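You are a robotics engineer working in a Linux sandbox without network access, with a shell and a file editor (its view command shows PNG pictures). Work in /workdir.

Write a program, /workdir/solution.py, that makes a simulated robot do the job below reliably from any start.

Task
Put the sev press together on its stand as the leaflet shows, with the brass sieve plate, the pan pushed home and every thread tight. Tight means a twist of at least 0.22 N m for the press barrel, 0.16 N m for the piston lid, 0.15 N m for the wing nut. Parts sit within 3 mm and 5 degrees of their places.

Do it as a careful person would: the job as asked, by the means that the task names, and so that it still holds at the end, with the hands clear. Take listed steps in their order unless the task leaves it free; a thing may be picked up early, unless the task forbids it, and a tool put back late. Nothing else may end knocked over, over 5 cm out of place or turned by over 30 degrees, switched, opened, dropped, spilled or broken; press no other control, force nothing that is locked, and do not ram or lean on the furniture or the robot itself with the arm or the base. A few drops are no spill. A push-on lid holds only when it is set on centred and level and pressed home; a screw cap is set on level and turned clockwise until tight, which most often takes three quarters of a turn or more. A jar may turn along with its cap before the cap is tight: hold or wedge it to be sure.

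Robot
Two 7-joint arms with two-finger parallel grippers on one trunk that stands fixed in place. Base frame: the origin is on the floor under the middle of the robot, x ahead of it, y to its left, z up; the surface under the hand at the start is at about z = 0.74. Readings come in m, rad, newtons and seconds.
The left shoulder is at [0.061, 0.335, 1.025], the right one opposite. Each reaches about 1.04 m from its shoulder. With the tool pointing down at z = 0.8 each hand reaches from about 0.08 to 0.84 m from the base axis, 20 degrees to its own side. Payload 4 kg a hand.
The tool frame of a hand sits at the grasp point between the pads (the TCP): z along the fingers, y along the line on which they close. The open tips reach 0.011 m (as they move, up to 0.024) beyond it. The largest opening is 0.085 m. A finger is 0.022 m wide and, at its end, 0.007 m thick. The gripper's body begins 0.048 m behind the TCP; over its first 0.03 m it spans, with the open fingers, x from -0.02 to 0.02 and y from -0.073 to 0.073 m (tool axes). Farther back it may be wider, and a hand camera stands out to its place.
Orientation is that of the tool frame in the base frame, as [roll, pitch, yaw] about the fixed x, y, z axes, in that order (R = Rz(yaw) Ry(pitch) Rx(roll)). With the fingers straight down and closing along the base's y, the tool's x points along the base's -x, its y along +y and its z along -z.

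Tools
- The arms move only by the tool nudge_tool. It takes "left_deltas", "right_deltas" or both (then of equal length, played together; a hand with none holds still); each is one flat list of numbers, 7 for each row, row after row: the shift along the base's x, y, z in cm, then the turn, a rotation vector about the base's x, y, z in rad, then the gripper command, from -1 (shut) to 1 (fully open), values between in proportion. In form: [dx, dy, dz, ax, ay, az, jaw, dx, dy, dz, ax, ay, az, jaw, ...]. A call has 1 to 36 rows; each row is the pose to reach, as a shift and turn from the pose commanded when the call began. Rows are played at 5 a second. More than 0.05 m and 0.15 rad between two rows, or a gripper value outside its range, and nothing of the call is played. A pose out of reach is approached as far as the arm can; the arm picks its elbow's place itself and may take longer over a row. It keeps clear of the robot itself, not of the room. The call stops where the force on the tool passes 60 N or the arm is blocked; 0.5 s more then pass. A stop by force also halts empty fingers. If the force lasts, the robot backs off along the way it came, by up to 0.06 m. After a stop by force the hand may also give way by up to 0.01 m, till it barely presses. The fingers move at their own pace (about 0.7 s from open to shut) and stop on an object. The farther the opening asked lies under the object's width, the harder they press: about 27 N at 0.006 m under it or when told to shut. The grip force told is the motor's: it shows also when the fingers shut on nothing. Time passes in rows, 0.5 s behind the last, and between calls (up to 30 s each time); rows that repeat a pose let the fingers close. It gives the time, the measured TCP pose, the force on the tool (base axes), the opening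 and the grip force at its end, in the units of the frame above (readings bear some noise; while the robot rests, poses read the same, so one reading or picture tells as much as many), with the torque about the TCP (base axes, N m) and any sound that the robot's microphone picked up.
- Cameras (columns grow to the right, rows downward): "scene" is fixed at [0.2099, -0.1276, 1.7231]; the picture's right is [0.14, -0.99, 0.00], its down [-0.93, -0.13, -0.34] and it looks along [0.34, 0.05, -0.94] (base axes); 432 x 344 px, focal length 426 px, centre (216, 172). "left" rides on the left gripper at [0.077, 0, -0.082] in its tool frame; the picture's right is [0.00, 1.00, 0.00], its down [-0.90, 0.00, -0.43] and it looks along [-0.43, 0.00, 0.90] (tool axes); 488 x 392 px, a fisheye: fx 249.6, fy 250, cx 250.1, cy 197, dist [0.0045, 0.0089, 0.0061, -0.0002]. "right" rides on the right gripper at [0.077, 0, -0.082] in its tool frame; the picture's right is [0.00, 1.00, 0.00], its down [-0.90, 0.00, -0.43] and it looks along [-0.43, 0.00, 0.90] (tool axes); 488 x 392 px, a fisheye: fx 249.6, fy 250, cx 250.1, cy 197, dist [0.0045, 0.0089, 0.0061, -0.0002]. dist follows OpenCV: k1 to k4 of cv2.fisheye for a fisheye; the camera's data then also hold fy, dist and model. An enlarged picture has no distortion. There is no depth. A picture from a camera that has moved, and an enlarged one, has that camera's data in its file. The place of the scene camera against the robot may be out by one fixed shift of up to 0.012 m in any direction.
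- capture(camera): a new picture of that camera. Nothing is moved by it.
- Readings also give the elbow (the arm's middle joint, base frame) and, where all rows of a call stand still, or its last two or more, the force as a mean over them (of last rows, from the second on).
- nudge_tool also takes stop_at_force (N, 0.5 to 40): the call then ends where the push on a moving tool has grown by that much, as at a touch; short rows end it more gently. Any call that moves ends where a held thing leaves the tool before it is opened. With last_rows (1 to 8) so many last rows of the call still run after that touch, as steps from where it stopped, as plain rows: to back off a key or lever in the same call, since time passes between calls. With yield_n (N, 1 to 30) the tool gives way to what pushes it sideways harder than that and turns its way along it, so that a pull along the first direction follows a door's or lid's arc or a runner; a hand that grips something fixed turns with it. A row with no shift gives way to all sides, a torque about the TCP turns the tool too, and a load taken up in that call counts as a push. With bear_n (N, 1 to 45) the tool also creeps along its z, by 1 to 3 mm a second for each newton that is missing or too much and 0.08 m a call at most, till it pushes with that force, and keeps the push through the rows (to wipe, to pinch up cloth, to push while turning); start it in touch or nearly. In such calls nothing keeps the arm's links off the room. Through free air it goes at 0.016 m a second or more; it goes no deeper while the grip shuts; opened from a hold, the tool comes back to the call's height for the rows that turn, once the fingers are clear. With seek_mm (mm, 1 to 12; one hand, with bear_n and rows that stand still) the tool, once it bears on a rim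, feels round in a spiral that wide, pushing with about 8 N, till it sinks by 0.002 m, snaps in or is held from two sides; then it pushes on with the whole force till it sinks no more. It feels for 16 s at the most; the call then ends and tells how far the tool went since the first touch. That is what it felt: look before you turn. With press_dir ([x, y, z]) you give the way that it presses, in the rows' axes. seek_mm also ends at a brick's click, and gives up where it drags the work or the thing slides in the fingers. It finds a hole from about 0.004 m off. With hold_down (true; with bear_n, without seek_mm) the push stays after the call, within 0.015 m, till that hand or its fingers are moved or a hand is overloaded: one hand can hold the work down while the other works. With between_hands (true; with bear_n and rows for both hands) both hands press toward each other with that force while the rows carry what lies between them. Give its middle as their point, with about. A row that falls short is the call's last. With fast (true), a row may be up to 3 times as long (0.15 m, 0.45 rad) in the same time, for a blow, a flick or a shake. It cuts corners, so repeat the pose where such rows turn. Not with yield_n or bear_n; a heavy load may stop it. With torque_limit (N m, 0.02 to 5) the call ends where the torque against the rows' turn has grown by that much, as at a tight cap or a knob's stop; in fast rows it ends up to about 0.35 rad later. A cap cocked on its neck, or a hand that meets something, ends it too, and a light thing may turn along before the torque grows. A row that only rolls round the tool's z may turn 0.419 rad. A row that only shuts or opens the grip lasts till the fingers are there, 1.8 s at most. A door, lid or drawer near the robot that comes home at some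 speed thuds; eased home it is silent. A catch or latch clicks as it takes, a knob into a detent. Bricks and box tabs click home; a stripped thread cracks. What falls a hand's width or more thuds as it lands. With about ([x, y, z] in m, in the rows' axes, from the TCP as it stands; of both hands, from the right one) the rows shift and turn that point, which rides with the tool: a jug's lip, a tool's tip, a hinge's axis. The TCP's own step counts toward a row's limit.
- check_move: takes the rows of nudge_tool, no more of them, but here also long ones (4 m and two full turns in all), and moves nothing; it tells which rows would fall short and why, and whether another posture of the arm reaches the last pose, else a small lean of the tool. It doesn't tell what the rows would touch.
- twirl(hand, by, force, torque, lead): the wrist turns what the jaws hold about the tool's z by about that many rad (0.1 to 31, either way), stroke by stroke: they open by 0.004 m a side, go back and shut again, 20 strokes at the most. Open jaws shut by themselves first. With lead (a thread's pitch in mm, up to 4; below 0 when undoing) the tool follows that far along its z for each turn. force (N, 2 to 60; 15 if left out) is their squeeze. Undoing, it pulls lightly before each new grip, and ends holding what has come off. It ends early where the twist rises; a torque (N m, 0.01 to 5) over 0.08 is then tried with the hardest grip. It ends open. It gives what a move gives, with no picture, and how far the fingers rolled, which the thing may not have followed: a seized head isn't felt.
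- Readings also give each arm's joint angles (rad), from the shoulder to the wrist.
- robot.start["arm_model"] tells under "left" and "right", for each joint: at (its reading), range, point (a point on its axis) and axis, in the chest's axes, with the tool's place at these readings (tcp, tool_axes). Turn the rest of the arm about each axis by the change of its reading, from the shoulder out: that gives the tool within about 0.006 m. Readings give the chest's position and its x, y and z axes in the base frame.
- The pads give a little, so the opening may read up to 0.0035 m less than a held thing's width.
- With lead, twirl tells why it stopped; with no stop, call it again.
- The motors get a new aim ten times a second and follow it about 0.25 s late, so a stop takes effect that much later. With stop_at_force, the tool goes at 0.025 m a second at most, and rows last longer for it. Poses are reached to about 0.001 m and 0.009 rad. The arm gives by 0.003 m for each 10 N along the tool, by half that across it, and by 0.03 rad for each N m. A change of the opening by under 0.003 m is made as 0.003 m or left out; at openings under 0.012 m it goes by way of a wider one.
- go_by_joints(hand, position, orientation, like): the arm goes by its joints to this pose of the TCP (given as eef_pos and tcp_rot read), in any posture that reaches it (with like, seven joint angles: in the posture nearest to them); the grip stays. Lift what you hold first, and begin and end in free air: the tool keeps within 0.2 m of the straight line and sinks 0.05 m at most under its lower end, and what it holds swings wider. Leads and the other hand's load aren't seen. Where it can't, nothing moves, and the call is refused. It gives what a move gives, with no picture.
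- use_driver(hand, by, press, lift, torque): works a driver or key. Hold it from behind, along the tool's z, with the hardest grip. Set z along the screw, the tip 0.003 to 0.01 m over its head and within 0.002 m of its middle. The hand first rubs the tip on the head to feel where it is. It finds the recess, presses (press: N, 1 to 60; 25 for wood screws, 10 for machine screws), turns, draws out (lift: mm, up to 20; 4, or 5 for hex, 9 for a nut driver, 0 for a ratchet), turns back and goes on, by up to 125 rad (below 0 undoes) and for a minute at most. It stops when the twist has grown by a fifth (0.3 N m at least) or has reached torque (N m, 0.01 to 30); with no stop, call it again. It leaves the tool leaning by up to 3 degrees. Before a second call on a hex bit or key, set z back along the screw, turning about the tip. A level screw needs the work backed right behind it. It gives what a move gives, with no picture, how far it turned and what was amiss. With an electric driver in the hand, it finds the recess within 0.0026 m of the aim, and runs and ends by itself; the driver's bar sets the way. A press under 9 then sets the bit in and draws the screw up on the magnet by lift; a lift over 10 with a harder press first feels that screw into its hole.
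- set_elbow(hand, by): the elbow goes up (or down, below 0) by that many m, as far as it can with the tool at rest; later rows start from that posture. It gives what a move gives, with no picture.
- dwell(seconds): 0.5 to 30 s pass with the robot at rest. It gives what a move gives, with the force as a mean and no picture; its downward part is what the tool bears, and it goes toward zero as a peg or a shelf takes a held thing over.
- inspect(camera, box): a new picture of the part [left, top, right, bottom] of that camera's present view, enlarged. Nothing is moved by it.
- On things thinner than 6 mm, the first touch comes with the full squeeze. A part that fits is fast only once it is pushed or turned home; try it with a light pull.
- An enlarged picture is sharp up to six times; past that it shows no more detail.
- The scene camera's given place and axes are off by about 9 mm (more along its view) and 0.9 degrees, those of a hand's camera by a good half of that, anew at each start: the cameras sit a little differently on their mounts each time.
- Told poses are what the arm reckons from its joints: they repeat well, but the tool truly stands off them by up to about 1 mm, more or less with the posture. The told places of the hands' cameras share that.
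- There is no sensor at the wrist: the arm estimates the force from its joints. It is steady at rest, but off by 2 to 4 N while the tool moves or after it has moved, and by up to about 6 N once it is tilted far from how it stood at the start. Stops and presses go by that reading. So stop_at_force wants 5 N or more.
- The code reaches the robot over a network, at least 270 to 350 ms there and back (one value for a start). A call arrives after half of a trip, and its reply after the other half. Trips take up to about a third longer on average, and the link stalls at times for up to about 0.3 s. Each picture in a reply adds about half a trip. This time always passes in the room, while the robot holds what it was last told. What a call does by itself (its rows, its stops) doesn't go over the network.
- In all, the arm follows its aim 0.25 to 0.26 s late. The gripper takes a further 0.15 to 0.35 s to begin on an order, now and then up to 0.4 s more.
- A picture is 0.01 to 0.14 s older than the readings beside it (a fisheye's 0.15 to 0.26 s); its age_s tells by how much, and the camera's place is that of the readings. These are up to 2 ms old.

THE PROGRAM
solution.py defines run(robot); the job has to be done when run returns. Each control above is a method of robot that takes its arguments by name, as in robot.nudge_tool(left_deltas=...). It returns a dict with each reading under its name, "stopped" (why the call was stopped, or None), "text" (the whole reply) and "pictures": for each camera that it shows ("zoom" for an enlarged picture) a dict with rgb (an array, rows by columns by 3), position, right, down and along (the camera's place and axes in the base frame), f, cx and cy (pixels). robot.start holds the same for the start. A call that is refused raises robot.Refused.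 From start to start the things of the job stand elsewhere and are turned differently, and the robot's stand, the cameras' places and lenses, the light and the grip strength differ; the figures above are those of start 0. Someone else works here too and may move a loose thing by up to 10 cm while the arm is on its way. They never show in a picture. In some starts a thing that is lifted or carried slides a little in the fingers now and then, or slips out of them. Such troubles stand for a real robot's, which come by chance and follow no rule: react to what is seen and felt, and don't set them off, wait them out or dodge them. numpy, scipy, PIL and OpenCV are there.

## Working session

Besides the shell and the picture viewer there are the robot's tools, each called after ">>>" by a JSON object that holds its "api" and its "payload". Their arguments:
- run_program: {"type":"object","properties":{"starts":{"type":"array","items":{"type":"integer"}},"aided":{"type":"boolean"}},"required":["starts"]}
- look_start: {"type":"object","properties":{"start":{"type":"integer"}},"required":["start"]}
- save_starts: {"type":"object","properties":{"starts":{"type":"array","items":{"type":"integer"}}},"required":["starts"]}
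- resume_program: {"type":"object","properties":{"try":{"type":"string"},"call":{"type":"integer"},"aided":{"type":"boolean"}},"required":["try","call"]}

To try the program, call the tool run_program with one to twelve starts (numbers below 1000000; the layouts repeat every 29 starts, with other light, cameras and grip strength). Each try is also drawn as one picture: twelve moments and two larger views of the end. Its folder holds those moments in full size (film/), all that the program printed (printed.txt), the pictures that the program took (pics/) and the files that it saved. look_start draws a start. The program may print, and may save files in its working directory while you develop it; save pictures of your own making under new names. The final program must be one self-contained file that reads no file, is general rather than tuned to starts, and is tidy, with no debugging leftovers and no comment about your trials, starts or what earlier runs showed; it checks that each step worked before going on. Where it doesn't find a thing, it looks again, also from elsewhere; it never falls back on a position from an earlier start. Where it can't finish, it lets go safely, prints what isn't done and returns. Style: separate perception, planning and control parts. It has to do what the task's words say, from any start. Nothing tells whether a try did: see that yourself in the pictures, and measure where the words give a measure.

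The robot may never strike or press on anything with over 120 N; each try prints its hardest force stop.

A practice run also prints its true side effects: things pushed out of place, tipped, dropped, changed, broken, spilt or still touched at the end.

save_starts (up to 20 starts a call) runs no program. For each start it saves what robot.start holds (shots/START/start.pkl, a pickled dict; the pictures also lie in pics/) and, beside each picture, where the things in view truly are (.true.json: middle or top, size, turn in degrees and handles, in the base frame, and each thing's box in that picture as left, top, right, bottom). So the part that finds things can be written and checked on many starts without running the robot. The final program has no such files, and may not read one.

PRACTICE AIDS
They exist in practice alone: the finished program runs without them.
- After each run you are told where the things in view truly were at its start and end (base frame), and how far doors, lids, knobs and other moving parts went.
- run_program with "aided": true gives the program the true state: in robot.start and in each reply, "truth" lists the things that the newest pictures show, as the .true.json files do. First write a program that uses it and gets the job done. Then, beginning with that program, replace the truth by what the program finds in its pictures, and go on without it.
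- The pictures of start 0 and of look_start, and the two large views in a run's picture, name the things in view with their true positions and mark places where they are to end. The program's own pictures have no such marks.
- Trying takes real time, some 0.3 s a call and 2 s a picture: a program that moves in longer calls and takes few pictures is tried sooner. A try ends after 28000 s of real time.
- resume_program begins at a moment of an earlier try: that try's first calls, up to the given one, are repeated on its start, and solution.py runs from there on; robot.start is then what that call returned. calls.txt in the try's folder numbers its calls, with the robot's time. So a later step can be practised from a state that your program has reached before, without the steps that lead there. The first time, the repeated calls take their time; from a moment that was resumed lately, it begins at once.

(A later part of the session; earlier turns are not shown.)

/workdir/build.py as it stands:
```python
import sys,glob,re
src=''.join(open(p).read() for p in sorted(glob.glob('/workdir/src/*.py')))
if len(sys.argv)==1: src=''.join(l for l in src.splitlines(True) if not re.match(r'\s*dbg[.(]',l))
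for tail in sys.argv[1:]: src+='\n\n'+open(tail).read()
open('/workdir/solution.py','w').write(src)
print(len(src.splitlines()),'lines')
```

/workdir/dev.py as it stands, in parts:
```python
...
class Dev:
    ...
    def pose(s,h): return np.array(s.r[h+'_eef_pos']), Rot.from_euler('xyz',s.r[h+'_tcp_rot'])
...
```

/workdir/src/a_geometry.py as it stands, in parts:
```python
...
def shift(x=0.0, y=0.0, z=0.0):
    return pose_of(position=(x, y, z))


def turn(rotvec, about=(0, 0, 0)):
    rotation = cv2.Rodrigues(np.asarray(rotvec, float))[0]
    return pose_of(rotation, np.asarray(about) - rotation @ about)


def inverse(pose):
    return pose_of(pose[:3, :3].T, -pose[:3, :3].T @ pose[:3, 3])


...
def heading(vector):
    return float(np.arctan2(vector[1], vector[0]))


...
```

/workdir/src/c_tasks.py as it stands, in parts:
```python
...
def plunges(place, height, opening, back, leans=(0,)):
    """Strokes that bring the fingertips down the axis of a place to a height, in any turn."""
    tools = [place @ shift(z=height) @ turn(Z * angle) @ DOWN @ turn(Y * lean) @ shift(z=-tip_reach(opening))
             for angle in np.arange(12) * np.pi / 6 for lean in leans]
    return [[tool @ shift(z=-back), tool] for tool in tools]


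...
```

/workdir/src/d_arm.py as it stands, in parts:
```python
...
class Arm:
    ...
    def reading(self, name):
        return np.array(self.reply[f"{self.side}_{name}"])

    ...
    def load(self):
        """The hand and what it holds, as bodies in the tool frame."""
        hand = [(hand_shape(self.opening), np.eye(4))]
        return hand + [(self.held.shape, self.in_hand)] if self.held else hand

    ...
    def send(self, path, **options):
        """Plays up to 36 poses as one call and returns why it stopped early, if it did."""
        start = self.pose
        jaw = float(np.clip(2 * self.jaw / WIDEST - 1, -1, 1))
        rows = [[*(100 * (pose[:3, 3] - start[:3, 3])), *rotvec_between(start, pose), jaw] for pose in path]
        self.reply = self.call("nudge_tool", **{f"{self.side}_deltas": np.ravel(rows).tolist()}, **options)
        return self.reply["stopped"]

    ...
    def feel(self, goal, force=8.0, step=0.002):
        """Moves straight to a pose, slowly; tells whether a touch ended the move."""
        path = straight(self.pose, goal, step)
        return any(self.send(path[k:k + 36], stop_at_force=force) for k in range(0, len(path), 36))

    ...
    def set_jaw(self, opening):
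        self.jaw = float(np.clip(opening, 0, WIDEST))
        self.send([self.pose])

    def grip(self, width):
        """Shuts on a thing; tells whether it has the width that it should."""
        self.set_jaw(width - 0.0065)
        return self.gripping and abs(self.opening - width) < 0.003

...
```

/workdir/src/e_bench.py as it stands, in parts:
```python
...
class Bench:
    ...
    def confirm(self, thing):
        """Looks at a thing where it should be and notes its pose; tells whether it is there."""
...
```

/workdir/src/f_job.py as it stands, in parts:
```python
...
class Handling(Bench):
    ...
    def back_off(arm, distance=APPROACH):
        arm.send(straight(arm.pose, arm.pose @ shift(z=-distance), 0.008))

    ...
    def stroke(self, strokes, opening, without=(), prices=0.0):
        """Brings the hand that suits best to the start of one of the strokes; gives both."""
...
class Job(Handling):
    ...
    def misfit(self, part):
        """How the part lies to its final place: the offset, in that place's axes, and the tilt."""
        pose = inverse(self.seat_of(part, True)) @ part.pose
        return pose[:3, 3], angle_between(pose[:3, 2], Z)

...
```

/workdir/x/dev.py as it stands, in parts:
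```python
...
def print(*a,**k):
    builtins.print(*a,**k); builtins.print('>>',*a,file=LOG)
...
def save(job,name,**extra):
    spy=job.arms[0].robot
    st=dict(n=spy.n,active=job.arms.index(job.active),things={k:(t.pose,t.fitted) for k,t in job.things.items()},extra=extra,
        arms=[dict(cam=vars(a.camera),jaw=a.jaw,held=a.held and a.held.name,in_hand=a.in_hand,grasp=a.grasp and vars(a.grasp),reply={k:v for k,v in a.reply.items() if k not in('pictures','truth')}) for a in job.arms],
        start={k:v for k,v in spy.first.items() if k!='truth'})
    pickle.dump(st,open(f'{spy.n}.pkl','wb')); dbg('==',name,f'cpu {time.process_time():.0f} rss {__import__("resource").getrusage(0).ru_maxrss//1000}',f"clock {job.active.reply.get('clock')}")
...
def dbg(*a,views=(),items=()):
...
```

```bash
cd /workdir && cut -c1-220 runs/036_start0/log.txt | head -120
```

```text
407 examine crank 0.43 at[639 -19 940] tilt5 yaw23 err[0 0 1] T5,22 d[ 0.8  2.6 -2.3] 6.9deg
>> True True
411 examine wing nut 0.58 at[ 605 -315  757] tilt90 yaw-98 err[0 0 0] T90,-98 d[-0.1  0.2 -0.5] 0.5deg
411 plan wing nut 2 right c2.8 lean 2>2 w35 o57
417 hover wing nut 1.32 at[ 606 -315  758] tilt90 yaw-98 err[1 0 1] T90,-98 d[ 0.5 -0.5 -0.1] 0.1deg
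421 floor [0.1 0.4 1.8]
422 grip 35.3mm 35.4mm [0.2 0.8 2.5]
426 in hand wing nut 1.21 at[400  79 772] tilt91 yaw-38 err[ 0 -1  0] T90,-38 d[-0.1 -0.4 -0.5] 0.8deg
427 set down [-0.2 -0.2  0.1]
433 examine wing nut 0.52 at[399  80 747] tilt89 yaw-38 err[-1  0  0] T90,-38 d[-0.4 -0.2 -0.2] 1.4deg
433 plan wing nut 1 left c2.6 lean 2>64 w35 o57
442 hover wing nut 1.31 at[399  79 748] tilt89 yaw142 err[-1 -1  1] T90,-38 d[-0.  -0.2 -0.1] 0.1deg
446 floor [-0.7  0.   1.8]
447 grip 35.6mm 35.4mm [0.3 1.2 3. ]
452 in hand wing nut 1.34 at[ 400 -161  777] tilt26 yaw164 err[-1 -1  0] T26,-17 d[ 0.1  0.1 -0.9] 0.3deg
453 set down [-0.3  0.3 -0.1]
454 MOVED wing nut [ 3.  6. -2.] yaw -16.00 -15.00 tilt 26 0
460 examine wing nut 0.48 at[ 403 -153  751] tilt0 yaw166 err[0 0 1] T0,-15 d[1.4 3.1 0.1] 0.6deg
460 plan wing nut 0 right c0.5 lean 15>15 w36 o58
467 hover wing nut 1.36 at[ 403 -153  750] tilt0 yaw-14 err[0 0 0] T0,-15 d[ 0.  -0.8  0. ] 0.0deg
469 grip 35.6mm 35.6mm [0.5 2.4 0.9]
472 == above cpu 20 rss 262 clock 1460.1
473 in hand wing nut 1.27 at[609 -32 962] tilt1 yaw-149 err[ 0  1 -1] T1,-149 d[-0.4  0.7 -0.7] 0.5deg
473 base lid 1.16 at[610 -32 904] tilt0 yaw-164 err[0 0 0] T0,-157 d[0.3 0.9 0. ] 0.0deg
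>> hover [-0.689  -0.8175 87.6309]
>> down [-0.6527 -1.4951 74.5383]
>>  pos [612.1 -34.6 965.2] F [-0.1  0.6  1.5] T [ 0.04 -0.03 -0.08] open 0.0356 | stopped in row 26 (right hand): the force on the tool changed by as much as was asked; the commanded pose now lies on the row's line, as 
477 in hand wing nut 1.36 at[610 -31 948] tilt0 yaw-149 err[ 0  1 -2] T0,-149 d[-0.1  0.3 -0.2] 0.2deg
>> down [-0.6026 -1.889  74.3146]
477 == down cpu 20 rss 262 clock 1468.7
483 examine wing nut 0.48 at[610 -32 949] tilt0 yaw-148 err[ 0  0 -1] T0,-149 d[-0.3 -1.4  0.8] 0.7deg
>> [ 0.0673 -0.6196 75.1523] 0.012504035624283857
483 == on cpu 21 rss 263 clock 1479.1
>> right [-0.      0.      0.0295] [ 1.  0. -0.]
>> 0 grip True 0.0356 t0 0.01 fz 0.2: -0.12/0.8 -0.10/0.4 -0.18/-2.2 -0.07/-1.6 total 0.53 nut [0.61, -0.033, 0.949] 19 t0 crank 0.939 t5 y23 lid y-157 False
>> 1 grip True 0.0356 t0 -0.11 fz 0.7: -0.18/-2.1 -0.13/-3.2 -0.09/-2.8 total 1.03 nut [0.608, -0.033, 0.949] -161 t1 crank 0.94 t5 y23 lid y-157 False
>> 2 grip True 0.0356 t0 -0.22 fz -0.5: -0.13/-2.5 -0.04/-3.3 -0.03/-3.7 total 1.53 nut [0.61, -0.033, 0.948] 20 t0 crank 0.939 t5 y23 lid y-157 False
>> 3 grip True 0.0356 t0 -0.16 fz 2.8: -0.08/1.1 -0.13/-0.6 -0.19/-2.6 total 2.04 nut [0.609, -0.032, 0.948] -161 t1 crank 0.94 t5 y23 lid y-157 False
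>> 4 grip True 0.0356 t0 -0.06 fz 1.0: -0.07/-3.0 -0.10/-4.9 -0.05/-2.1 total 2.54 nut [0.609, -0.033, 0.947] 19 t0 crank 0.939 t5 y23 lid y-157 False
>> 5 grip True 0.0356 t0 -0.16 fz -0.3: -0.13/0.0 -0.06/1.2 -0.00/-0.5 total 3.03 nut [0.609, -0.031, 0.947] -160 t1 crank 0.94 t5 y23 lid y-157 False
>> 6 grip True 0.0356 t0 -0.25 fz -0.4: 0.01/-1.1 -0.11/-0.3 -0.11/-0.2 total 3.53 nut [0.609, -0.032, 0.946] 20 t0 crank 0.939 t5 y23 lid y-157 False
>> 7 grip True 0.0356 t0 -0.14 fz -0.3: -0.10/0.5 -0.15/0.0 -0.14/-0.4 total 4.03 nut [0.608, -0.032, 0.946] -160 t1 crank 0.94 t5 y23 lid y-157 False
>> 8 grip True 0.0356 t0 -0.13 fz 0.7: -0.09/-0.3 0.01/-2.3 -0.14/-2.2 total 4.53 nut [0.607, -0.034, 0.945] 20 t1 crank 0.94 t4 y23 lid y-157 False
>> 9 grip True 0.0356 t0 -0.11 fz -0.4: -0.09/-0.4 -0.20/-3.0 -0.18/1.4 total 5.03 nut [0.606, -0.034, 0.945] -161 t1 crank 0.94 t3 y23 lid y-157 False
>> 10 grip True 0.0356 t0 -0.11 fz -0.2: -0.19/-0.2 -0.07/-0.6 -0.11/-1.3 total 5.53 nut [0.605, -0.033, 0.944] 19 t2 crank 0.941 t1 y23 lid y-157 False
>> 11 grip True 0.0356 t0 -0.12 fz 1.6: -0.19/-0.7 total 5.69 nut [0.605, -0.034, 0.944] -39 t2 crank 0.942 t1 y23 lid y-157 stopped in row 3 (right hand): the torque grew by the amount asked; the commanded pose is now t
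603 == snug cpu 21 rss 263 clock 1786.9
>> -0.393 tw -0.11 open 0.036 F [ 0.1  0.7 -0.4] nut [0.605, -0.034, 0.944] -42 t2 crank 0.942 t1 y23 lid y-157 [] None
>> -0.356 tw -0.07 open 0.036 F [ 0.2  0.7 -0.7] nut [0.605, -0.034, 0.944] -44 t2 crank 0.942 t1 y23 lid y-157 [] None
>> -0.318 tw -0.04 open 0.036 F [ 1.4  0.2 -1. ] nut [0.605, -0.034, 0.944] -46 t2 crank 0.942 t1 y23 lid y-157 [] None
>> -0.271 tw -0.04 open 0.036 F [ 1.1  0.6 -1. ] nut [0.605, -0.034, 0.944] -49 t2 crank 0.942 t1 y23 lid y-157 [] None
>> -0.237 tw -0.04 open 0.036 F [ 1.2  1.1 -1.1] nut [0.605, -0.034, 0.944] -51 t2 crank 0.942 t1 y23 lid y-157 [] None
>> -0.197 tw -0.09 open 0.036 F [ 0.   0.1 -0.2] nut [0.605, -0.034, 0.944] -53 t2 crank 0.942 t1 y23 lid y-157 [] None
>> -0.150 tw -0.00 open 0.0356 F [ 0.5 -0.6 -0.7] nut [0.604, -0.034, 0.944] -56 t2 crank 0.942 t1 y23 lid y-157 [] None
>> -0.116 tw -0.08 open 0.0356 F [ 0.5 -0.2 -0.3] nut [0.605, -0.034, 0.944] -58 t2 crank 0.942 t1 y23 lid y-157 [] None
>> -0.078 tw -0.12 open 0.0356 F [ 0.  -0.1  0.3] nut [0.605, -0.034, 0.944] -60 t2 crank 0.942 t1 y23 lid y-157 [] None
>> -0.032 tw -0.13 open 0.0356 F [0.7 1.2 0.3] nut [0.604, -0.034, 0.944] -63 t2 crank 0.942 t1 y23 lid y-157 [] None
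>> 0.007 tw -0.20 open 0.0356 F [0.  0.5 0.1] nut [0.605, -0.034, 0.944] -65 t2 crank 0.942 t1 y23 lid y-157 [] None
>> 0.044 tw -0.12 open 0.0356 F [-0.2  0.4  0.1] nut [0.604, -0.034, 0.944] -67 t2 crank 0.942 t1 y23 lid y-157 [] None
>> 0.081 tw -0.15 open 0.0356 F [-0.3  0.4 -0.2] nut [0.605, -0.034, 0.944] -70 t2 crank 0.942 t1 y23 lid y-157 [] None
>> 0.119 tw -0.21 open 0.0356 F [0.1 0.9 0.2] nut [0.605, -0.034, 0.944] -72 t2 crank 0.942 t1 y23 lid y-157 [] None
>> 0.167 tw -0.15 open 0.0356 F [-0.4  0.1  0.5] nut [0.604, -0.034, 0.944] -74 t2 crank 0.942 t2 y23 lid y-157 [] None
>> 0.207 tw -0.11 open 0.0356 F [-0.2  0.4  1. ] nut [0.604, -0.034, 0.944] -77 t2 crank 0.942 t2 y23 lid y-157 [] None
>> 0.248 tw -0.12 open 0.0356 F [-0.2  0.8  0.6] nut [0.605, -0.034, 0.944] -79 t2 crank 0.942 t1 y23 lid y-157 [] None
>> 0.281 tw -0.21 open 0.0356 F [0.5 1.1 0.4] nut [0.605, -0.034, 0.944] -81 t2 crank 0.942 t1 y23 lid y-157 [] None
>> 0.325 tw -0.19 open 0.0356 F [0.3 0.8 0.5] nut [0.605, -0.034, 0.944] -84 t2 crank 0.942 t1 y23 lid y-157 [] None
>> 0.359 tw -0.14 open 0.0356 F [0.6 0.2 0.1] nut [0.605, -0.034, 0.944] -86 t2 crank 0.942 t1 y23 lid y-157 [] None
>> 0.406 tw -0.18 open 0.0356 F [1.  0.6 0.2] nut [0.604, -0.034, 0.944] -88 t2 crank 0.942 t2 y23 lid y-157 [] None
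>> 0.451 tw -0.10 open 0.0356 F [ 1.8 -1.4  0.4] nut [0.604, -0.033, 0.944] -90 t2 crank 0.942 t2 y23 lid y-157 [] None
>> 0.482 tw -0.18 open 0.0356 F [ 0.7 -0.4 -1.6] nut [0.604, -0.034, 0.944] -93 t2 crank 0.942 t2 y23 lid y-157 [] None
>> 0.525 tw -0.10 open 0.0356 F [ 0.4 -0.2 -1.8] nut [0.605, -0.033, 0.944] -95 t2 crank 0.942 t1 y23 lid y-157 [] None
>> 0.561 tw -0.07 open 0.0356 F [ 1.4  0.2 -2.2] nut [0.604, -0.033, 0.944] -97 t2 crank 0.942 t2 y23 lid y-157 [] None
>> 0.601 tw -0.15 open 0.0356 F [ 0.9  0.4 -1.8] nut [0.605, -0.033, 0.944] -99 t2 crank 0.942 t2 y23 lid y-157 [] None
>> 0.648 tw -0.25 open 0.0356 F [ 1.2  1.1 -2.1] nut [0.605, -0.033, 0.944] -102 t2 crank 0.942 t2 y23 lid y-157 [] None
>> 0.686 tw -0.20 open 0.0356 F [ 1.2  0.5 -1.9] nut [0.605, -0.033, 0.944] -104 t2 crank 0.942 t2 y23 lid y-157 [] None
>> 0.726 tw -0.16 open 0.0356 F [ 1.  -0.4 -1.8] nut [0.605, -0.033, 0.944] -106 t2 crank 0.942 t2 y23 lid y-157 [] None
>> 0.764 tw -0.10 open 0.0356 F [ 1.2 -0.3 -1.6] nut [0.605, -0.033, 0.944] -108 t2 crank 0.942 t2 y23 lid y-157 [] None
634 MOVED crank [20.  1. -5.] yaw 23.00 23.00 tilt 2 7
634 MOVED press barrel [6. 0. 0.] yaw 175.00 175.00 tilt 2 7
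634 MOVED piston lid [15.  1.  0.] yaw -157.00 -156.00 tilt 2 7
634 MOVED wing nut [21.  1. -1.] yaw -108.00 -108.00 tilt 2 7
638 examine wing nut 65.2mm at[611 -31 948] tilt25 yaw-154 err[-15   1   5] T7,-108 d[ 1.7  1.6 -1. ] 25.4deg
643 examine crank 0.18 at[640 -22 940] tilt10 yaw23 err[-13  -2   3] T7,23 d[ 1.2 -3.  -0.1] 5.1deg
>> (array([ 0.0001, -0.0006,  0.0062]), 0.00033039351828006893) (array([ 0.    , -0.0005,  0.0016]), 0.09594497676641635)
```

View /workdir/runs/036_start0/film.png

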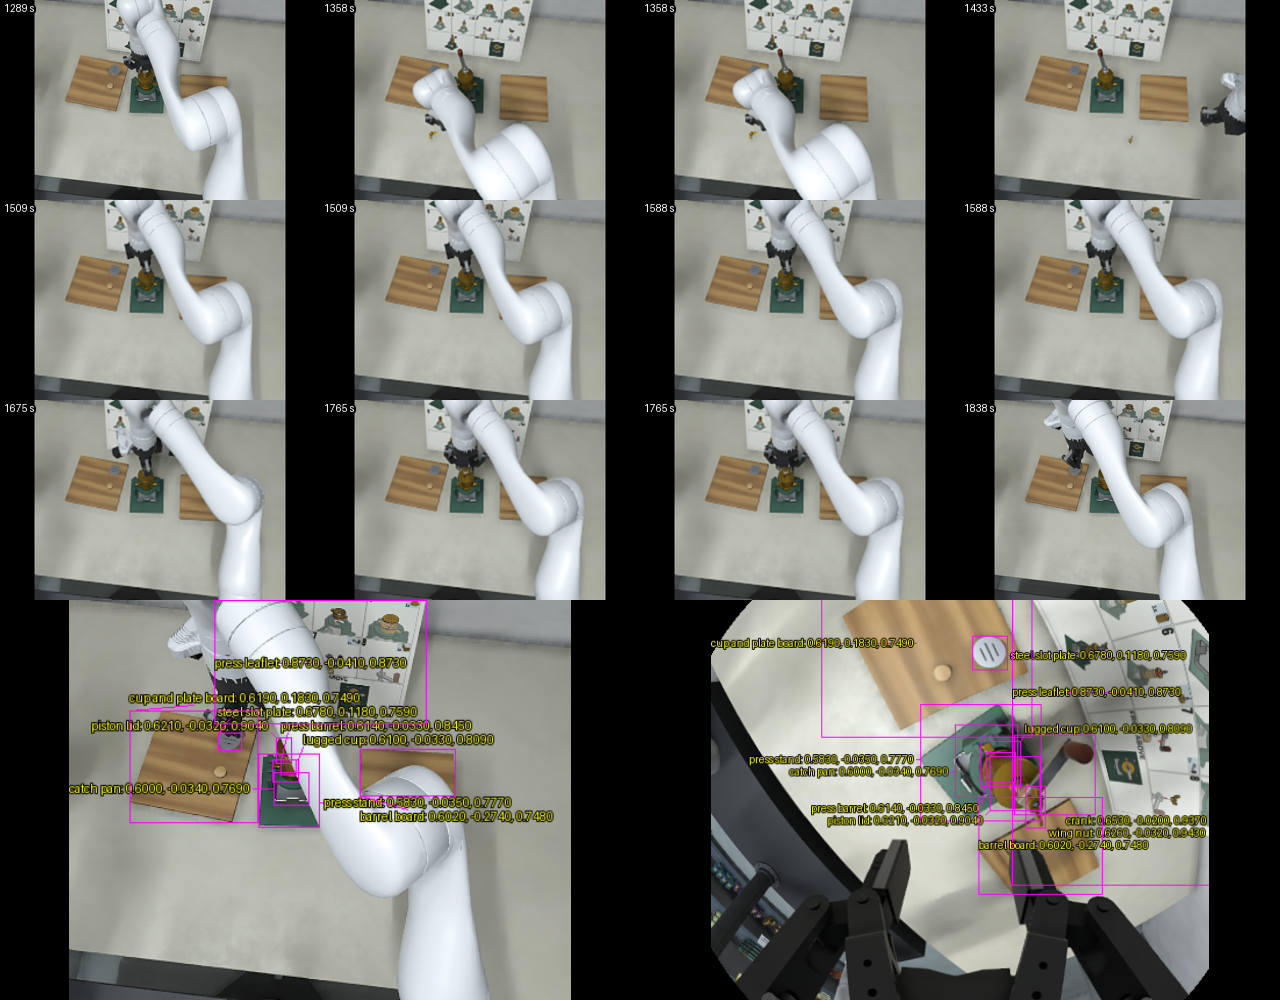

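```bash
cd /workdir && grep -h twirl runs/02*/log.txt | tail -12; tail -30 runs/036_start0/calls.txt | cut -c1-200; grep -h -A12 -i "fingers rolled" runs/0[012]*/printed.txt | head -40
```

```text
266 twirl 6.28 False 4
267 twirl 6.28 False 4
268 twirl 6.28 False 4
269 twirl 0.19 True the twist at the wrist rose to the torque asked for 2
324 twirl 6.28 False 3
325 twirl 6.28 False 3
326 twirl 6.28 False 3
327 twirl 0.14 True the twist at the wrist rose to the torque asked for 2
614 1798.8 s nudge_tool
615 1799.9 s nudge_tool
616 1800.9 s nudge_tool
617 1802.0 s nudge_tool
618 1803.1 s nudge_tool
619 1804.1 s nudge_tool
620 1805.2 s nudge_tool
621 1806.3 s nudge_tool
622 1807.3 s nudge_tool
623 1808.4 s nudge_tool
624 1810.2 s nudge_tool
625 1811.3 s nudge_tool
626 1812.3 s nudge_tool
627 1813.3 s nudge_tool
628 1814.4 s nudge_tool
629 1815.4 s nudge_tool
630 1816.6 s nudge_tool
631 1817.7 s nudge_tool
632 1818.8 s nudge_tool
633 1819.9 s nudge_tool
634 1822.1 s nudge_tool
635 1824.4 s nudge_tool
636 1826.1 s nudge_tool
637 1827.7 s set_elbow
638 1828.1 s inspect
639 1830.8 s nudge_tool
640 1831.1 s inspect
641 1835.8 s nudge_tool
642 1837.2 s nudge_tool
643 1837.6 s inspect
fingers rolled: 0.0
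strokes: 0
stopped: the jaws are shut, and hold nothing
--
left_ ['stopped', 'text', 'clock', 'chest position', 'chest axes', 'fingers rolled', 'strokes', 'truth', 'pictures']
3.142 2 None
1 [0.61, -0.032, 0.849] 107.0 0 stand -85.0 roll -2.782
 pos [610.8 -31.6 872.6] F [0.9 1.  0.6] T [-0.16  0.07 -0.19] open 0.0742 | None
3.142 2 None
2 [0.61, -0.032, 0.848] -72.0 0 stand -85.0 roll -2.824
 pos [609.1 -32.4 871.8] F [ 0.3 -0.6  0. ] T [ 0.2   0.01 -0.08] open 0.0742 | None
3.142 2 None
3 [0.61, -0.033, 0.847] 108.0 0 stand -85.0 roll -2.831
 pos [611.  -32.2 870.8] F [0.3 0.6 0.8] T [ 0.06 -0.06 -0.2 ] open 0.0734 | None
3.142 2 None
4 [0.61, -0.032, 0.846] -71.0 0 stand -85.0 roll -2.834
 pos [609.1 -32.2 870.6] F [ 0.3  0.1 -1. ] T [0.06 0.01 0.01] open 0.0734 | None
--
tq 0.3 [('fingers rolled', 6.283), ('strokes', 3)] [0.61, -0.033, 0.908] -147.0 0 barrel -88.0 lid -147.0
 pos [610.5 -33.2 901.2] F [0.6 0.3 0.4] T [ 0.05  0.02 -0.12] open 0.0734 | None
tq 0.3 [('fingers rolled', 6.283), ('strokes', 3)] [0.611, -0.033, 0.906] -146.0 0 barrel -88.0 lid -146.0
 pos [611.2 -33.1 900.2] F [-0.2  0.7 -0.1] T [-0.1   0.01 -0.26] open 0.0734 | None
tq 0.3 [('fingers rolled', 6.283), ('strokes', 3)] [0.61, -0.034, 0.904] -145.0 0 barrel -89.0 lid -145.0
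 pos [610.  -34.  898.3] F [ 1.1  0.8 -0.3] T [ 0.05  0.09 -0.01] open 0.0734 | None
tq 0.3 [('fingers rolled', 0.035), ('strokes', 2)] [0.61, -0.034, 0.904] -147.0 0 barrel -87.0 lid -147.0
 pos [609.9 -33.8 898.7] F [ 1.4 -0.3 -0.6] T [ 0.19  0.09 -0.13] open 0.0742 | the twist at the wrist rose to the torque asked for
== lidtight @ call 289
```

```bash
cd /workdir && python - <<'E'
import pickle,numpy as np
np.set_printoptions(suppress=True,precision=4)
for n in (477,483,603):
    st=pickle.load(open(f'runs/036_start0/{n}.pkl','rb'))
    r=st['arms'][1]['reply']; print(n,r['right_eef_pos'],r['right_tcp_rot'],r['right_joint angles']); 
print(st['things']['stand'][0],st['things']['lid'][0])
print(r['text'])
E
```

```text
477 [0.6121, -0.0346, 0.9652] [-3.14, 0.253, -1.025] [0.469, 0.873, 0.288, 0.81, -0.464, 1.553, -1.274]
483 [0.5657, 0.0312, 1.0621] [3.138, 0.004, 0.787] [0.627, 0.846, 0.026, 0.506, -0.016, 1.792, 0.175]
603 [0.606, -0.034, 0.9645] [-3.08, -0.001, 0.895] [0.232, 0.937, -0.719, 0.803, 0.499, 1.555, 0.171]
[[-0.9954  0.0953  0.0003  0.61  ]
 [-0.0953 -0.9954  0.0002 -0.0325]
 [ 0.0004  0.0001  1.      0.74  ]
 [ 0.      0.      0.      1.    ]] [[-0.9608  0.2772  0.0004  0.6099]
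 [-0.2772 -0.9608 -0.0004 -0.0328]
 [ 0.0003 -0.0005  1.      0.8638]
 [ 0.      0.      0.      1.    ]]
clock: 1786.9
left_eef_pos: [0.4196, 0.38, 1.0604]
left_tcp_rot: [-3.14, 0.0, 0.003]
left_contact_force: [-0.5, 2.3, 0.7]
left_ft_torque: [-0.48, -0.15, -0.09]
left_opening: 0.0518
left_grasp_force: 0.0
left_joint angles: [0.579, 0.161, 0.853, 1.688, -0.122, 1.351, 0.291]
left_elbow: [0.1239, 0.2971, 1.439]
right_eef_pos: [0.606, -0.034, 0.9645]
right_tcp_rot: [-3.08, -0.001, 0.895]
right_contact_force: [0.3, 1.5, -0.7]
right_ft_torque: [-0.09, -0.17, -0.19]
right_opening: 0.036
right_grasp_force: 26.6
right_joint angles: [0.232, 0.937, -0.719, 0.803, 0.499, 1.555, 0.171]
right_elbow: [0.3888, -0.2592, 1.2779]
right joints allow a turn about the tool's z of: [3.491, -2.967]
chest position: [-0.0, -0.0, 1.0246]
chest axes: [[1.0, 0.0, 0.0], [0.0, 1.0, 0.0], [0.0, 0.0, 1.0]]
stopped in row 3 (right hand): the torque grew by the amount asked; the commanded pose is now the measured one
```

```bash
cd /workdir && cat > x/n7.py <<'E'
def run(robot):
    job,_=load(robot,'/workdir/runs/036_start0/483.pkl')
    crank,nut,lid=(job.things[n] for n in('crank','wing nut','lid'))
    spy=dbg.spy
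    width, wide = 0.0356, 0.05
    place=shift(*lid.pose[:2,3],nut.pose[2,3])@turn(Z*heading(nut.pose[:,0]))
    arm, (_, down) = job.stroke([plunges(place, 0.0065, width, 0.02)[k] for k in (3,9)], wide)
    arm.feel(down)
    roll=lambda p=None:float(arm.kinematics.roll(arm.pose if p is None else p))
    def tr():
        t=spy.truth; return f"nut {t['wing nut']['centre']} {t['wing nut']['yaw']:.0f} t{t['wing nut']['tilt']} crank t{t['crank']['tilt']} y{t['crank']['yaw']:.0f} lid y{t['piston lid']['yaw']:.0f} t{t['piston lid']['tilt']} tool {(arm.pose[:3,3]*1e3).round(1)}"
    def spin(tool,angle,step,lead=0.0,**o):
        n=int(abs(angle)/step)+1
        path=[tool@shift(z=lead*angle*(k+1)/n/2/np.pi)@turn(Z*angle*(k+1)/n) for k in range(n)]
        per=int(np.ceil(n/np.ceil(abs(angle)/1.9)))
        st=any(arm.send(path[k:k+per],**o) for k in range(0,n,per))
        return path[-1],st
    tool=down; total=0
    while total<5.6*2*np.pi:
        if roll(tool)>1.5: tool,_=spin(tool,-np.pi,0.14)
        ok=arm.grip(width)
        a=min(1.72-roll(tool),5.6*2*np.pi-total+1e-3)
        tool,st=spin(tool,a,0.14,0.001); total+=a
        print(f'{total/2/np.pi:.2f} {ok} {arm.opening} tw {arm.twist:.2f}',arm.reading('contact_force'),tr(),st)
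        arm.set_jaw(wide)
    if roll(tool)>0: tool,_=spin(tool,-np.pi,0.14)
    arm.grip(width)
    save(job,'snug',tool=tool,total=total)
    for k in range(70):
        a=0.1 if total<5.9*2*np.pi else 0.04
        tool,_=spin(tool,a,0.14,0.001); total+=a
        print(f'{total/2/np.pi:.3f} roll {roll():.3f} lag {heading((inverse(arm.pose)@tool)[:,0]):.3f} tw {arm.twist:.2f} open {arm.opening} F {arm.reading("contact_force")}',tr(),[v for kk,v in arm.reply.items() if 'sound' in kk or 'heard' in kk],arm.reply['stopped'])
        if arm.twist>1.2 or roll()>2.8 or arm.opening<0.025: break
    arm.set_jaw(wide); print(tr()); job.back_off(arm); job.confirm(nut); job.confirm(crank); print(job.misfit(nut),job.misfit(crank))
E
python build.py x/dev.py x/n7.py
```

```text
2300 lines
```

>>> {"api": "resume_program", "payload": {"try": "036_start0", "call": 483, "aided": true}}

```text
start 0: the program ran to its end; ended at 1765 s after 153 calls; force stops 0; side effects: none; picture: runs/037_start0/film.png
truly, at the start (base frame, m): press stand middle [0.583, -0.035, 0.777], turned -85.0 degrees; catch pan middle [0.666, 0.234, 0.771], turned -95.0 degrees; lugged cup middle [0.514, 0.175, 0.762], turned -169.0 degrees; brass sieve plate middle [0.603, 0.124, 0.759], turned -95.0 degrees; crank middle [0.507, -0.415, 0.759], turned -22.0 degrees; press barrel middle [0.593, -0.174, 0.775], turned 136.0 degrees; piston lid middle [0.672, -0.327, 0.779], turned -161.0 degrees; wing nut middle [0.605, -0.317, 0.757], turned -98.0 degrees; barrel board middle [0.602, -0.274, 0.748], turned -87.0 degrees; cup and plate board middle [0.619, 0.183, 0.749], turned -95.0 degrees; steel slot plate middle [0.678, 0.118, 0.759], turned -95.0 degrees
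truly, at the end (base frame, m): press stand middle [0.583, -0.035, 0.777], turned -85.0 degrees; catch pan middle [0.6, -0.034, 0.769], turned -85.0 degrees; lugged cup middle [0.61, -0.032, 0.808], turned -85.0 degrees; crank middle [0.647, -0.019, 0.937], turned 23.0 degrees; press barrel middle [0.612, -0.032, 0.845], turned 174.0 degrees; piston lid middle [0.616, -0.031, 0.904], turned -157.0 degrees; wing nut middle [0.478, -0.181, 0.747], turned -71.0 degrees; steel slot plate middle [0.678, 0.118, 0.759], turned -95.0 degrees; cup and plate board middle [0.619, 0.183, 0.749], turned -95.0 degrees; press leaflet middle [0.873, -0.041, 0.873], turned -92.0 degrees; barrel board middle [0.602, -0.274, 0.748], turned -87.0 degrees
23 lid y-157 t4 tool [609.8 -32.2 962.4] [] None
6.125 roll 2.297 lag 0.004 tw -0.12 open 0.0292 F [ 0.4  1.2 -1. ] nut [0.478, -0.181, 0.747] -71 t90 crank t9 y23 lid y-157 t4 tool [609.6 -33.1 961.8] [] None
6.132 roll 2.348 lag -0.003 tw -0.19 open 0.0292 F [0.7 1.6 0.2] nut [0.478, -0.181, 0.747] -71 t90 crank t9 y23 lid y-157 t4 tool [610.3 -32.4 962. ] [] None
6.138 roll 2.380 lag 0.002 tw -0.10 open 0.0292 F [0.4 0.7 0.5] nut [0.478, -0.181, 0.747] -71 t90 crank t9 y23 lid y-157 t4 tool [610.3 -33.8 963.2] [] None
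6.144 roll 2.417 lag 0.003 tw -0.12 open 0.0292 F [-0.3  0.4  0.8] nut [0.478, -0.181, 0.747] -71 t90 crank t9 y23 lid y-157 t4 tool [609.8 -32.6 961.4] [] None
6.151 roll 2.468 lag -0.003 tw -0.12 open 0.0292 F [0.2 0.2 0.2] nut [0.478, -0.181, 0.747] -71 t90 crank t9 y23 lid y-157 t4 tool [609.8 -32.3 962.9] [] None
6.157 roll 2.507 lag -0.002 tw -0.11 open 0.0292 F [ 1.   0.4 -0.1] nut [0.478, -0.181, 0.747] -71 t90 crank t9 y23 lid y-157 t4 tool [609.6 -32.3 961.3] [] None
6.164 roll 2.540 lag 0.003 tw -0.13 open 0.0292 F [ 0.5  0.7 -0.5] nut [0.478, -0.181, 0.747] -71 t90 crank t9 y23 lid y-157 t4 tool [609.7 -33.5 962.8] [] None
6.170 roll 2.584 lag -0.004 tw -0.06 open 0.0292 F [-0.3  0.9 -0.1] nut [0.478, -0.181, 0.747] -71 t90 crank t9 y23 lid y-157 t4 tool [609.7 -33.  962.7] [] None
6.176 roll 2.620 lag 0.005 tw -0.13 open 0.0292 F [0.9 0.8 0.7] nut [0.478, -0.181, 0.747] -71 t90 crank t9 y23 lid y-157 t4 tool [609.8 -33.  962.5] [] None
6.183 roll 2.661 lag -0.002 tw -0.07 open 0.0292 F [ 0.9 -0.2 -0.8] nut [0.478, -0.181, 0.747] -71 t90 crank t9 y23 lid y-157 t4 tool [609.7 -32.1 962. ] [] None
6.189 roll 2.707 lag -0.003 tw -0.06 open 0.0292 F [0.  0.8 0.5] nut [0.478, -0.181, 0.747] -71 t90 crank t9 y23 lid y-157 t4 tool [610.7 -33.1 962.3] [] None
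6.195 roll 2.742 lag 0.004 tw -0.05 open 0.0292 F [ 0.8  0.3 -0.1] nut [0.478, -0.181, 0.747] -71 t90 crank t9 y23 lid y-157 t4 tool [609.3 -32.6 961.6] [] None
6.202 roll 2.779 lag -0.000 tw -0.18 open 0.0292 F [ 0.4  1.8 -1.1] nut [0.478, -0.181, 0.747] -71 t90 crank t9 y23 lid y-157 t4 tool [610.1 -33.1 962.5] [] None
6.208 roll 2.822 lag 0.001 tw -0.13 open 0.0292 F [ 0.5  1.3 -1. ] nut [0.478, -0.181, 0.747] -71 t90 crank t9 y23 lid y-157 t4 tool [610.2 -32.4 962.8] [] None
nut [0.478, -0.181, 0.747] -71 t90 crank t9 y23 lid y-157 t4 tool [609.7 -32.4 961.9]
(array([ 0.0001, -0.0006,  0.0062]), 0.00033039351828006893) (array([ 0.    , -0.0005,  0.0016]), 0.09594497676641635)
```

```bash
cd /workdir && cut -c1-200 runs/037_start0/log.txt | head -24; ls runs/037_start0/pics | head -20; sed -n 480,500p runs/037_start0/calls.txt
```

```text
>> 0.53 False 0.0288 tw -0.17 [0.5 0.2 0.2] nut [0.478, -0.181, 0.747] -71 t90 crank t9 y23 lid y-157 t4 tool [609.8 -33.  967.1] False
>> 1.03 False 0.0288 tw -0.15 [-0.8  0.8 -0.7] nut [0.478, -0.181, 0.747] -71 t90 crank t9 y23 lid y-157 t4 tool [609.2 -32.3 967.6] False
>> 1.53 False 0.0288 tw -0.14 [-0.4  0.9  0.1] nut [0.478, -0.181, 0.747] -71 t90 crank t9 y23 lid y-157 t4 tool [609.9 -33.  967.4] False
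>> 2.03 False 0.0288 tw -0.05 [0.6 0.8 0.5] nut [0.478, -0.181, 0.747] -71 t90 crank t9 y23 lid y-157 t4 tool [609.9 -33.7 966.7] False
>> 2.53 False 0.0288 tw -0.04 [-0.3  0.8  1.3] nut [0.478, -0.181, 0.747] -71 t90 crank t9 y23 lid y-157 t4 tool [609.4 -33.4 964.2] False
>> 3.03 False 0.0288 tw -0.10 [0.7 0.8 0.8] nut [0.478, -0.181, 0.747] -71 t90 crank t9 y23 lid y-157 t4 tool [610.  -32.7 965.2] False
>> 3.53 False 0.0288 tw -0.11 [-0.2  0.7 -0.2] nut [0.478, -0.181, 0.747] -71 t90 crank t9 y23 lid y-157 t4 tool [609.7 -33.2 963.6] False
>> 4.03 False 0.0288 tw -0.04 [-0.3  0.8  0.3] nut [0.478, -0.181, 0.747] -71 t90 crank t9 y23 lid y-157 t4 tool [610.2 -32.9 964.3] False
>> 4.53 False 0.0288 tw -0.18 [0.6 0.  0.3] nut [0.478, -0.181, 0.747] -71 t90 crank t9 y23 lid y-157 t4 tool [609.9 -33.7 964. ] False
>> 5.03 False 0.0292 tw -0.15 [ 0.7 -0.2  0.3] nut [0.478, -0.181, 0.747] -71 t90 crank t9 y23 lid y-157 t4 tool [610.  -32.9 963.8] False
>> 5.53 False 0.0292 tw -0.27 [ 0.4  0.6 -0.1] nut [0.478, -0.181, 0.747] -71 t90 crank t9 y23 lid y-157 t4 tool [609.9 -33.1 962.6] False
>> 5.60 False 0.0292 tw -0.15 [-0.1  1.1 -0.2] nut [0.478, -0.181, 0.747] -71 t90 crank t9 y23 lid y-157 t4 tool [610.6 -32.7 962.5] False
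560 == snug cpu 1 rss 93 clock 1675.9
>> 5.616 roll -0.899 lag 0.004 tw -0.13 open 0.0292 F [ 0.  -0.5 -0.2] nut [0.478, -0.181, 0.747] -71 t90 crank t9 y23 lid y-157 t4 tool [609.7 -33.2 963.1] [] None
>> 5.632 roll -0.800 lag 0.002 tw -0.09 open 0.0292 F [0.5 1.  0. ] nut [0.478, -0.181, 0.747] -71 t90 crank t9 y23 lid y-157 t4 tool [609.7 -31.7 962.7] [] None
>> 5.648 roll -0.693 lag -0.002 tw -0.10 open 0.0292 F [ 0.2  1.2 -0.8] nut [0.478, -0.181, 0.747] -71 t90 crank t9 y23 lid y-157 t4 tool [609.9 -33.3 962.9] [] None
>> 5.664 roll -0.600 lag 0.001 tw -0.23 open 0.0292 F [ 0.7  0.8 -1.3] nut [0.478, -0.181, 0.747] -71 t90 crank t9 y23 lid y-157 t4 tool [610.  -32.6 963. ] [] None
>> 5.680 roll -0.492 lag -0.002 tw -0.08 open 0.0292 F [-0.2 -0.3 -0.1] nut [0.478, -0.181, 0.747] -71 t90 crank t9 y23 lid y-157 t4 tool [610.1 -32.4 962.8] [] None
>> 5.696 roll -0.400 lag 0.001 tw -0.05 open 0.0292 F [-0.4  0.5  0. ] nut [0.478, -0.181, 0.747] -71 t90 crank t9 y23 lid y-157 t4 tool [609.1 -33.4 962. ] [] None
>> 5.712 roll -0.301 lag 0.001 tw -0.08 open 0.0292 F [-0.6  0.5  0.4] nut [0.478, -0.181, 0.747] -71 t90 crank t9 y23 lid y-157 t4 tool [610.4 -33.3 962.2] [] None
>> 5.727 roll -0.198 lag -0.000 tw -0.17 open 0.0292 F [-0.1  0.5 -0.3] nut [0.478, -0.181, 0.747] -71 t90 crank t9 y23 lid y-157 t4 tool [610.3 -32.2 963.2] [] None
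>> 5.743 roll -0.097 lag -0.001 tw -0.12 open 0.0292 F [0. 0. 0.] nut [0.478, -0.181, 0.747] -71 t90 crank t9 y23 lid y-157 t4 tool [609.7 -32.4 963.6] [] None
>> 5.759 roll 0.000 lag 0.001 tw -0.09 open 0.0292 F [-0.7  0.2  0.5] nut [0.478, -0.181, 0.747] -71 t90 crank t9 y23 lid y-157 t4 tool [609.8 -32.9 962.4] [] None
>> 5.775 roll 0.104 lag -0.000 tw -0.09 open 0.0292 F [-1.2  0.5  0.2] nut [0.478, -0.181, 0.747] -71 t90 crank t9 y23 lid y-157 t4 tool [609.8 -33.1 962.6] [] None
541_zoom.json
541_zoom.png
692_zoom.json
692_zoom.png
694_zoom.json
694_zoom.png
698_zoom.json
698_zoom.png
480 1471.0 s nudge_tool
481 1471.4 s inspect
482 1475.9 s nudge_tool
483 1476.2 s inspect
484 1477.8 s dwell
485 1479.0 s nudge_tool
486 1483.3 s nudge_tool
487 1484.6 s nudge_tool
488 1487.6 s nudge_tool
489 1490.9 s nudge_tool
490 1494.2 s nudge_tool
491 1495.6 s nudge_tool
492 1498.8 s nudge_tool
493 1502.1 s nudge_tool
494 1503.7 s nudge_tool
495 1507.0 s nudge_tool
496 1510.0 s nudge_tool
497 1511.7 s nudge_tool
498 1514.9 s nudge_tool
499 1518.2 s nudge_tool
500 1519.7 s nudge_tool
```

```bash
cd /workdir && python - <<'E'
a=open('x/n6.py').read(); b=open('x/n7.py').read()
head=a[:a.index("    spy=dbg.spy")]
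tail=b[b.index("    spy=dbg.spy"):]
tail=tail.replace("        arm.set_jaw(wide)\n    if roll","        arm.set_jaw(wide)\n        if not ok: return\n    if roll")
open('x/n8.py','w').write(head+tail)
E
python build.py x/dev.py x/n8.py
```

```text
2322 lines
```

>>> {"api": "resume_program", "payload": {"try": "028_start0", "call": 402, "aided": true}}

```text
start 0: the program ran to its end; ended at 2440 s after 532 calls; force stops 0; side effects: none; picture: runs/038_start0/film.png
truly, at the start (base frame, m): press stand middle [0.583, -0.035, 0.777], turned -85.0 degrees; catch pan middle [0.666, 0.234, 0.771], turned -95.0 degrees; lugged cup middle [0.514, 0.175, 0.762], turned -169.0 degrees; brass sieve plate middle [0.603, 0.124, 0.759], turned -95.0 degrees; crank middle [0.507, -0.415, 0.759], turned -22.0 degrees; press barrel middle [0.593, -0.174, 0.775], turned 136.0 degrees; piston lid middle [0.672, -0.327, 0.779], turned -161.0 degrees; wing nut middle [0.605, -0.317, 0.757], turned -98.0 degrees; barrel board middle [0.602, -0.274, 0.748], turned -87.0 degrees; cup and plate board middle [0.619, 0.183, 0.749], turned -95.0 degrees; steel slot plate middle [0.678, 0.118, 0.759], turned -95.0 degrees
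truly, at the end (base frame, m): press stand middle [0.583, -0.035, 0.777], turned -85.0 degrees; catch pan middle [0.6, -0.034, 0.769], turned -85.0 degrees; lugged cup middle [0.61, -0.034, 0.808], turned -84.0 degrees; crank middle [0.638, -0.021, 0.941], turned 23.0 degrees; press barrel middle [0.61, -0.034, 0.844], turned 176.0 degrees; piston lid middle [0.61, -0.033, 0.904], turned -155.0 degrees; wing nut middle [0.61, -0.033, 0.944], turned 19.0 degrees; steel slot plate middle [0.678, 0.118, 0.759], turned -95.0 degrees; cup and plate board middle [0.619, 0.183, 0.749], turned -95.0 degrees; press leaflet middle [0.873, -0.041, 0.873], turned -92.0 degrees; barrel board middle [0.602, -0.274, 0.748], turned -87.0 degrees
one
6.125 roll 2.304 lag 0.002 tw -0.11 open 0.0331 F [1.  0.  2.4] nut [0.609, -0.034, 0.944] 15 t0 crank t0 y21 lid y-157 t0 tool [608.9 -32.3 962.2] [] None
6.132 roll 2.343 lag -0.003 tw -0.23 open 0.0324 F [-0.2  1.3  3.2] nut [0.609, -0.034, 0.944] 15 t0 crank t0 y21 lid y-157 t0 tool [609.6 -32.  962.1] [] None
6.138 roll 2.389 lag -0.005 tw -0.22 open 0.0313 F [0.2 1.3 0.7] nut [0.609, -0.034, 0.944] 17 t0 crank t0 y22 lid y-157 t0 tool [609.9 -32.7 962.2] [] None
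6.144 roll 2.419 lag 0.004 tw -0.24 open 0.0389 F [-0.3  0.8  0.1] nut [0.61, -0.034, 0.944] 19 t0 crank t0 y23 lid y-155 t0 tool [610.2 -33.4 962.1] [] None
6.151 roll 2.451 lag 0.009 tw -0.29 open 0.0292 F [-0.1 -0.4 -0.6] nut [0.61, -0.034, 0.944] 19 t0 crank t0 y23 lid y-155 t0 tool [610.1 -33.  962.6] [] stopped in row 1 (right hand): the held thing left the tool; the commanded pose is now the measured one
6.157 roll 2.501 lag -0.000 tw -0.28 open 0.0292 F [ 0.2  0.6 -0.3] nut [0.61, -0.034, 0.944] 19 t0 crank t0 y23 lid y-155 t0 tool [610.1 -32.7 963.1] [] None
6.164 roll 2.542 lag 0.002 tw -0.19 open 0.0292 F [ 0.7 -0.1  0.4] nut [0.61, -0.033, 0.944] 19 t0 crank t0 y23 lid y-155 t0 tool [609.9 -32.8 963. ] [] None
6.170 roll 2.581 lag 0.003 tw -0.11 open 0.0292 F [-0.1  1.1  1. ] nut [0.61, -0.033, 0.944] 19 t0 crank t0 y23 lid y-155 t0 tool [609.9 -32.6 962. ] [] None
6.176 roll 2.627 lag -0.006 tw -0.16 open 0.0292 F [0.6 1.6 0. ] nut [0.61, -0.033, 0.944] 19 t0 crank t0 y23 lid y-155 t0 tool [609.9 -32.6 963.4] [] None
6.183 roll 2.662 lag 0.003 tw -0.15 open 0.0292 F [1.5 1.7 0.6] nut [0.61, -0.033, 0.944] 19 t0 crank t0 y23 lid y-155 t0 tool [609.8 -33.5 962.4] [] None
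6.189 roll 2.699 lag 0.001 tw -0.23 open 0.0292 F [1.1 0.9 0.5] nut [0.61, -0.033, 0.944] 19 t0 crank t0 y23 lid y-155 t0 tool [609.7 -32.5 962.7] [] None
6.195 roll 2.744 lag -0.004 tw -0.21 open 0.0292 F [0.3 1.4 0.3] nut [0.61, -0.033, 0.944] 19 t0 crank t0 y23 lid y-155 t0 tool [610.4 -33.4 962.2] [] None
6.202 roll 2.781 lag 0.002 tw -0.22 open 0.0292 F [0.3 0.4 1.5] nut [0.61, -0.033, 0.944] 19 t0 crank t0 y23 lid y-155 t0 tool [610.  -32.  963.4] [] None
6.208 roll 2.822 lag -0.000 tw -0.08 open 0.0292 F [0.7 0.7 1.1] nut [0.61, -0.033, 0.944] 19 t0 crank t0 y23 lid y-155 t0 tool [609.  -33.3 962.1] [] None
nut [0.61, -0.033, 0.944] 19 t0 crank t0 y23 lid y-155 t0 tool [609.2 -33.3 962.3]
(array([-0.0001,  0.0012,  0.0001]), 0.0005996515565649949) (array([0.0003, 0.0006, 0.0002]), 0.0008737713804909012)
```

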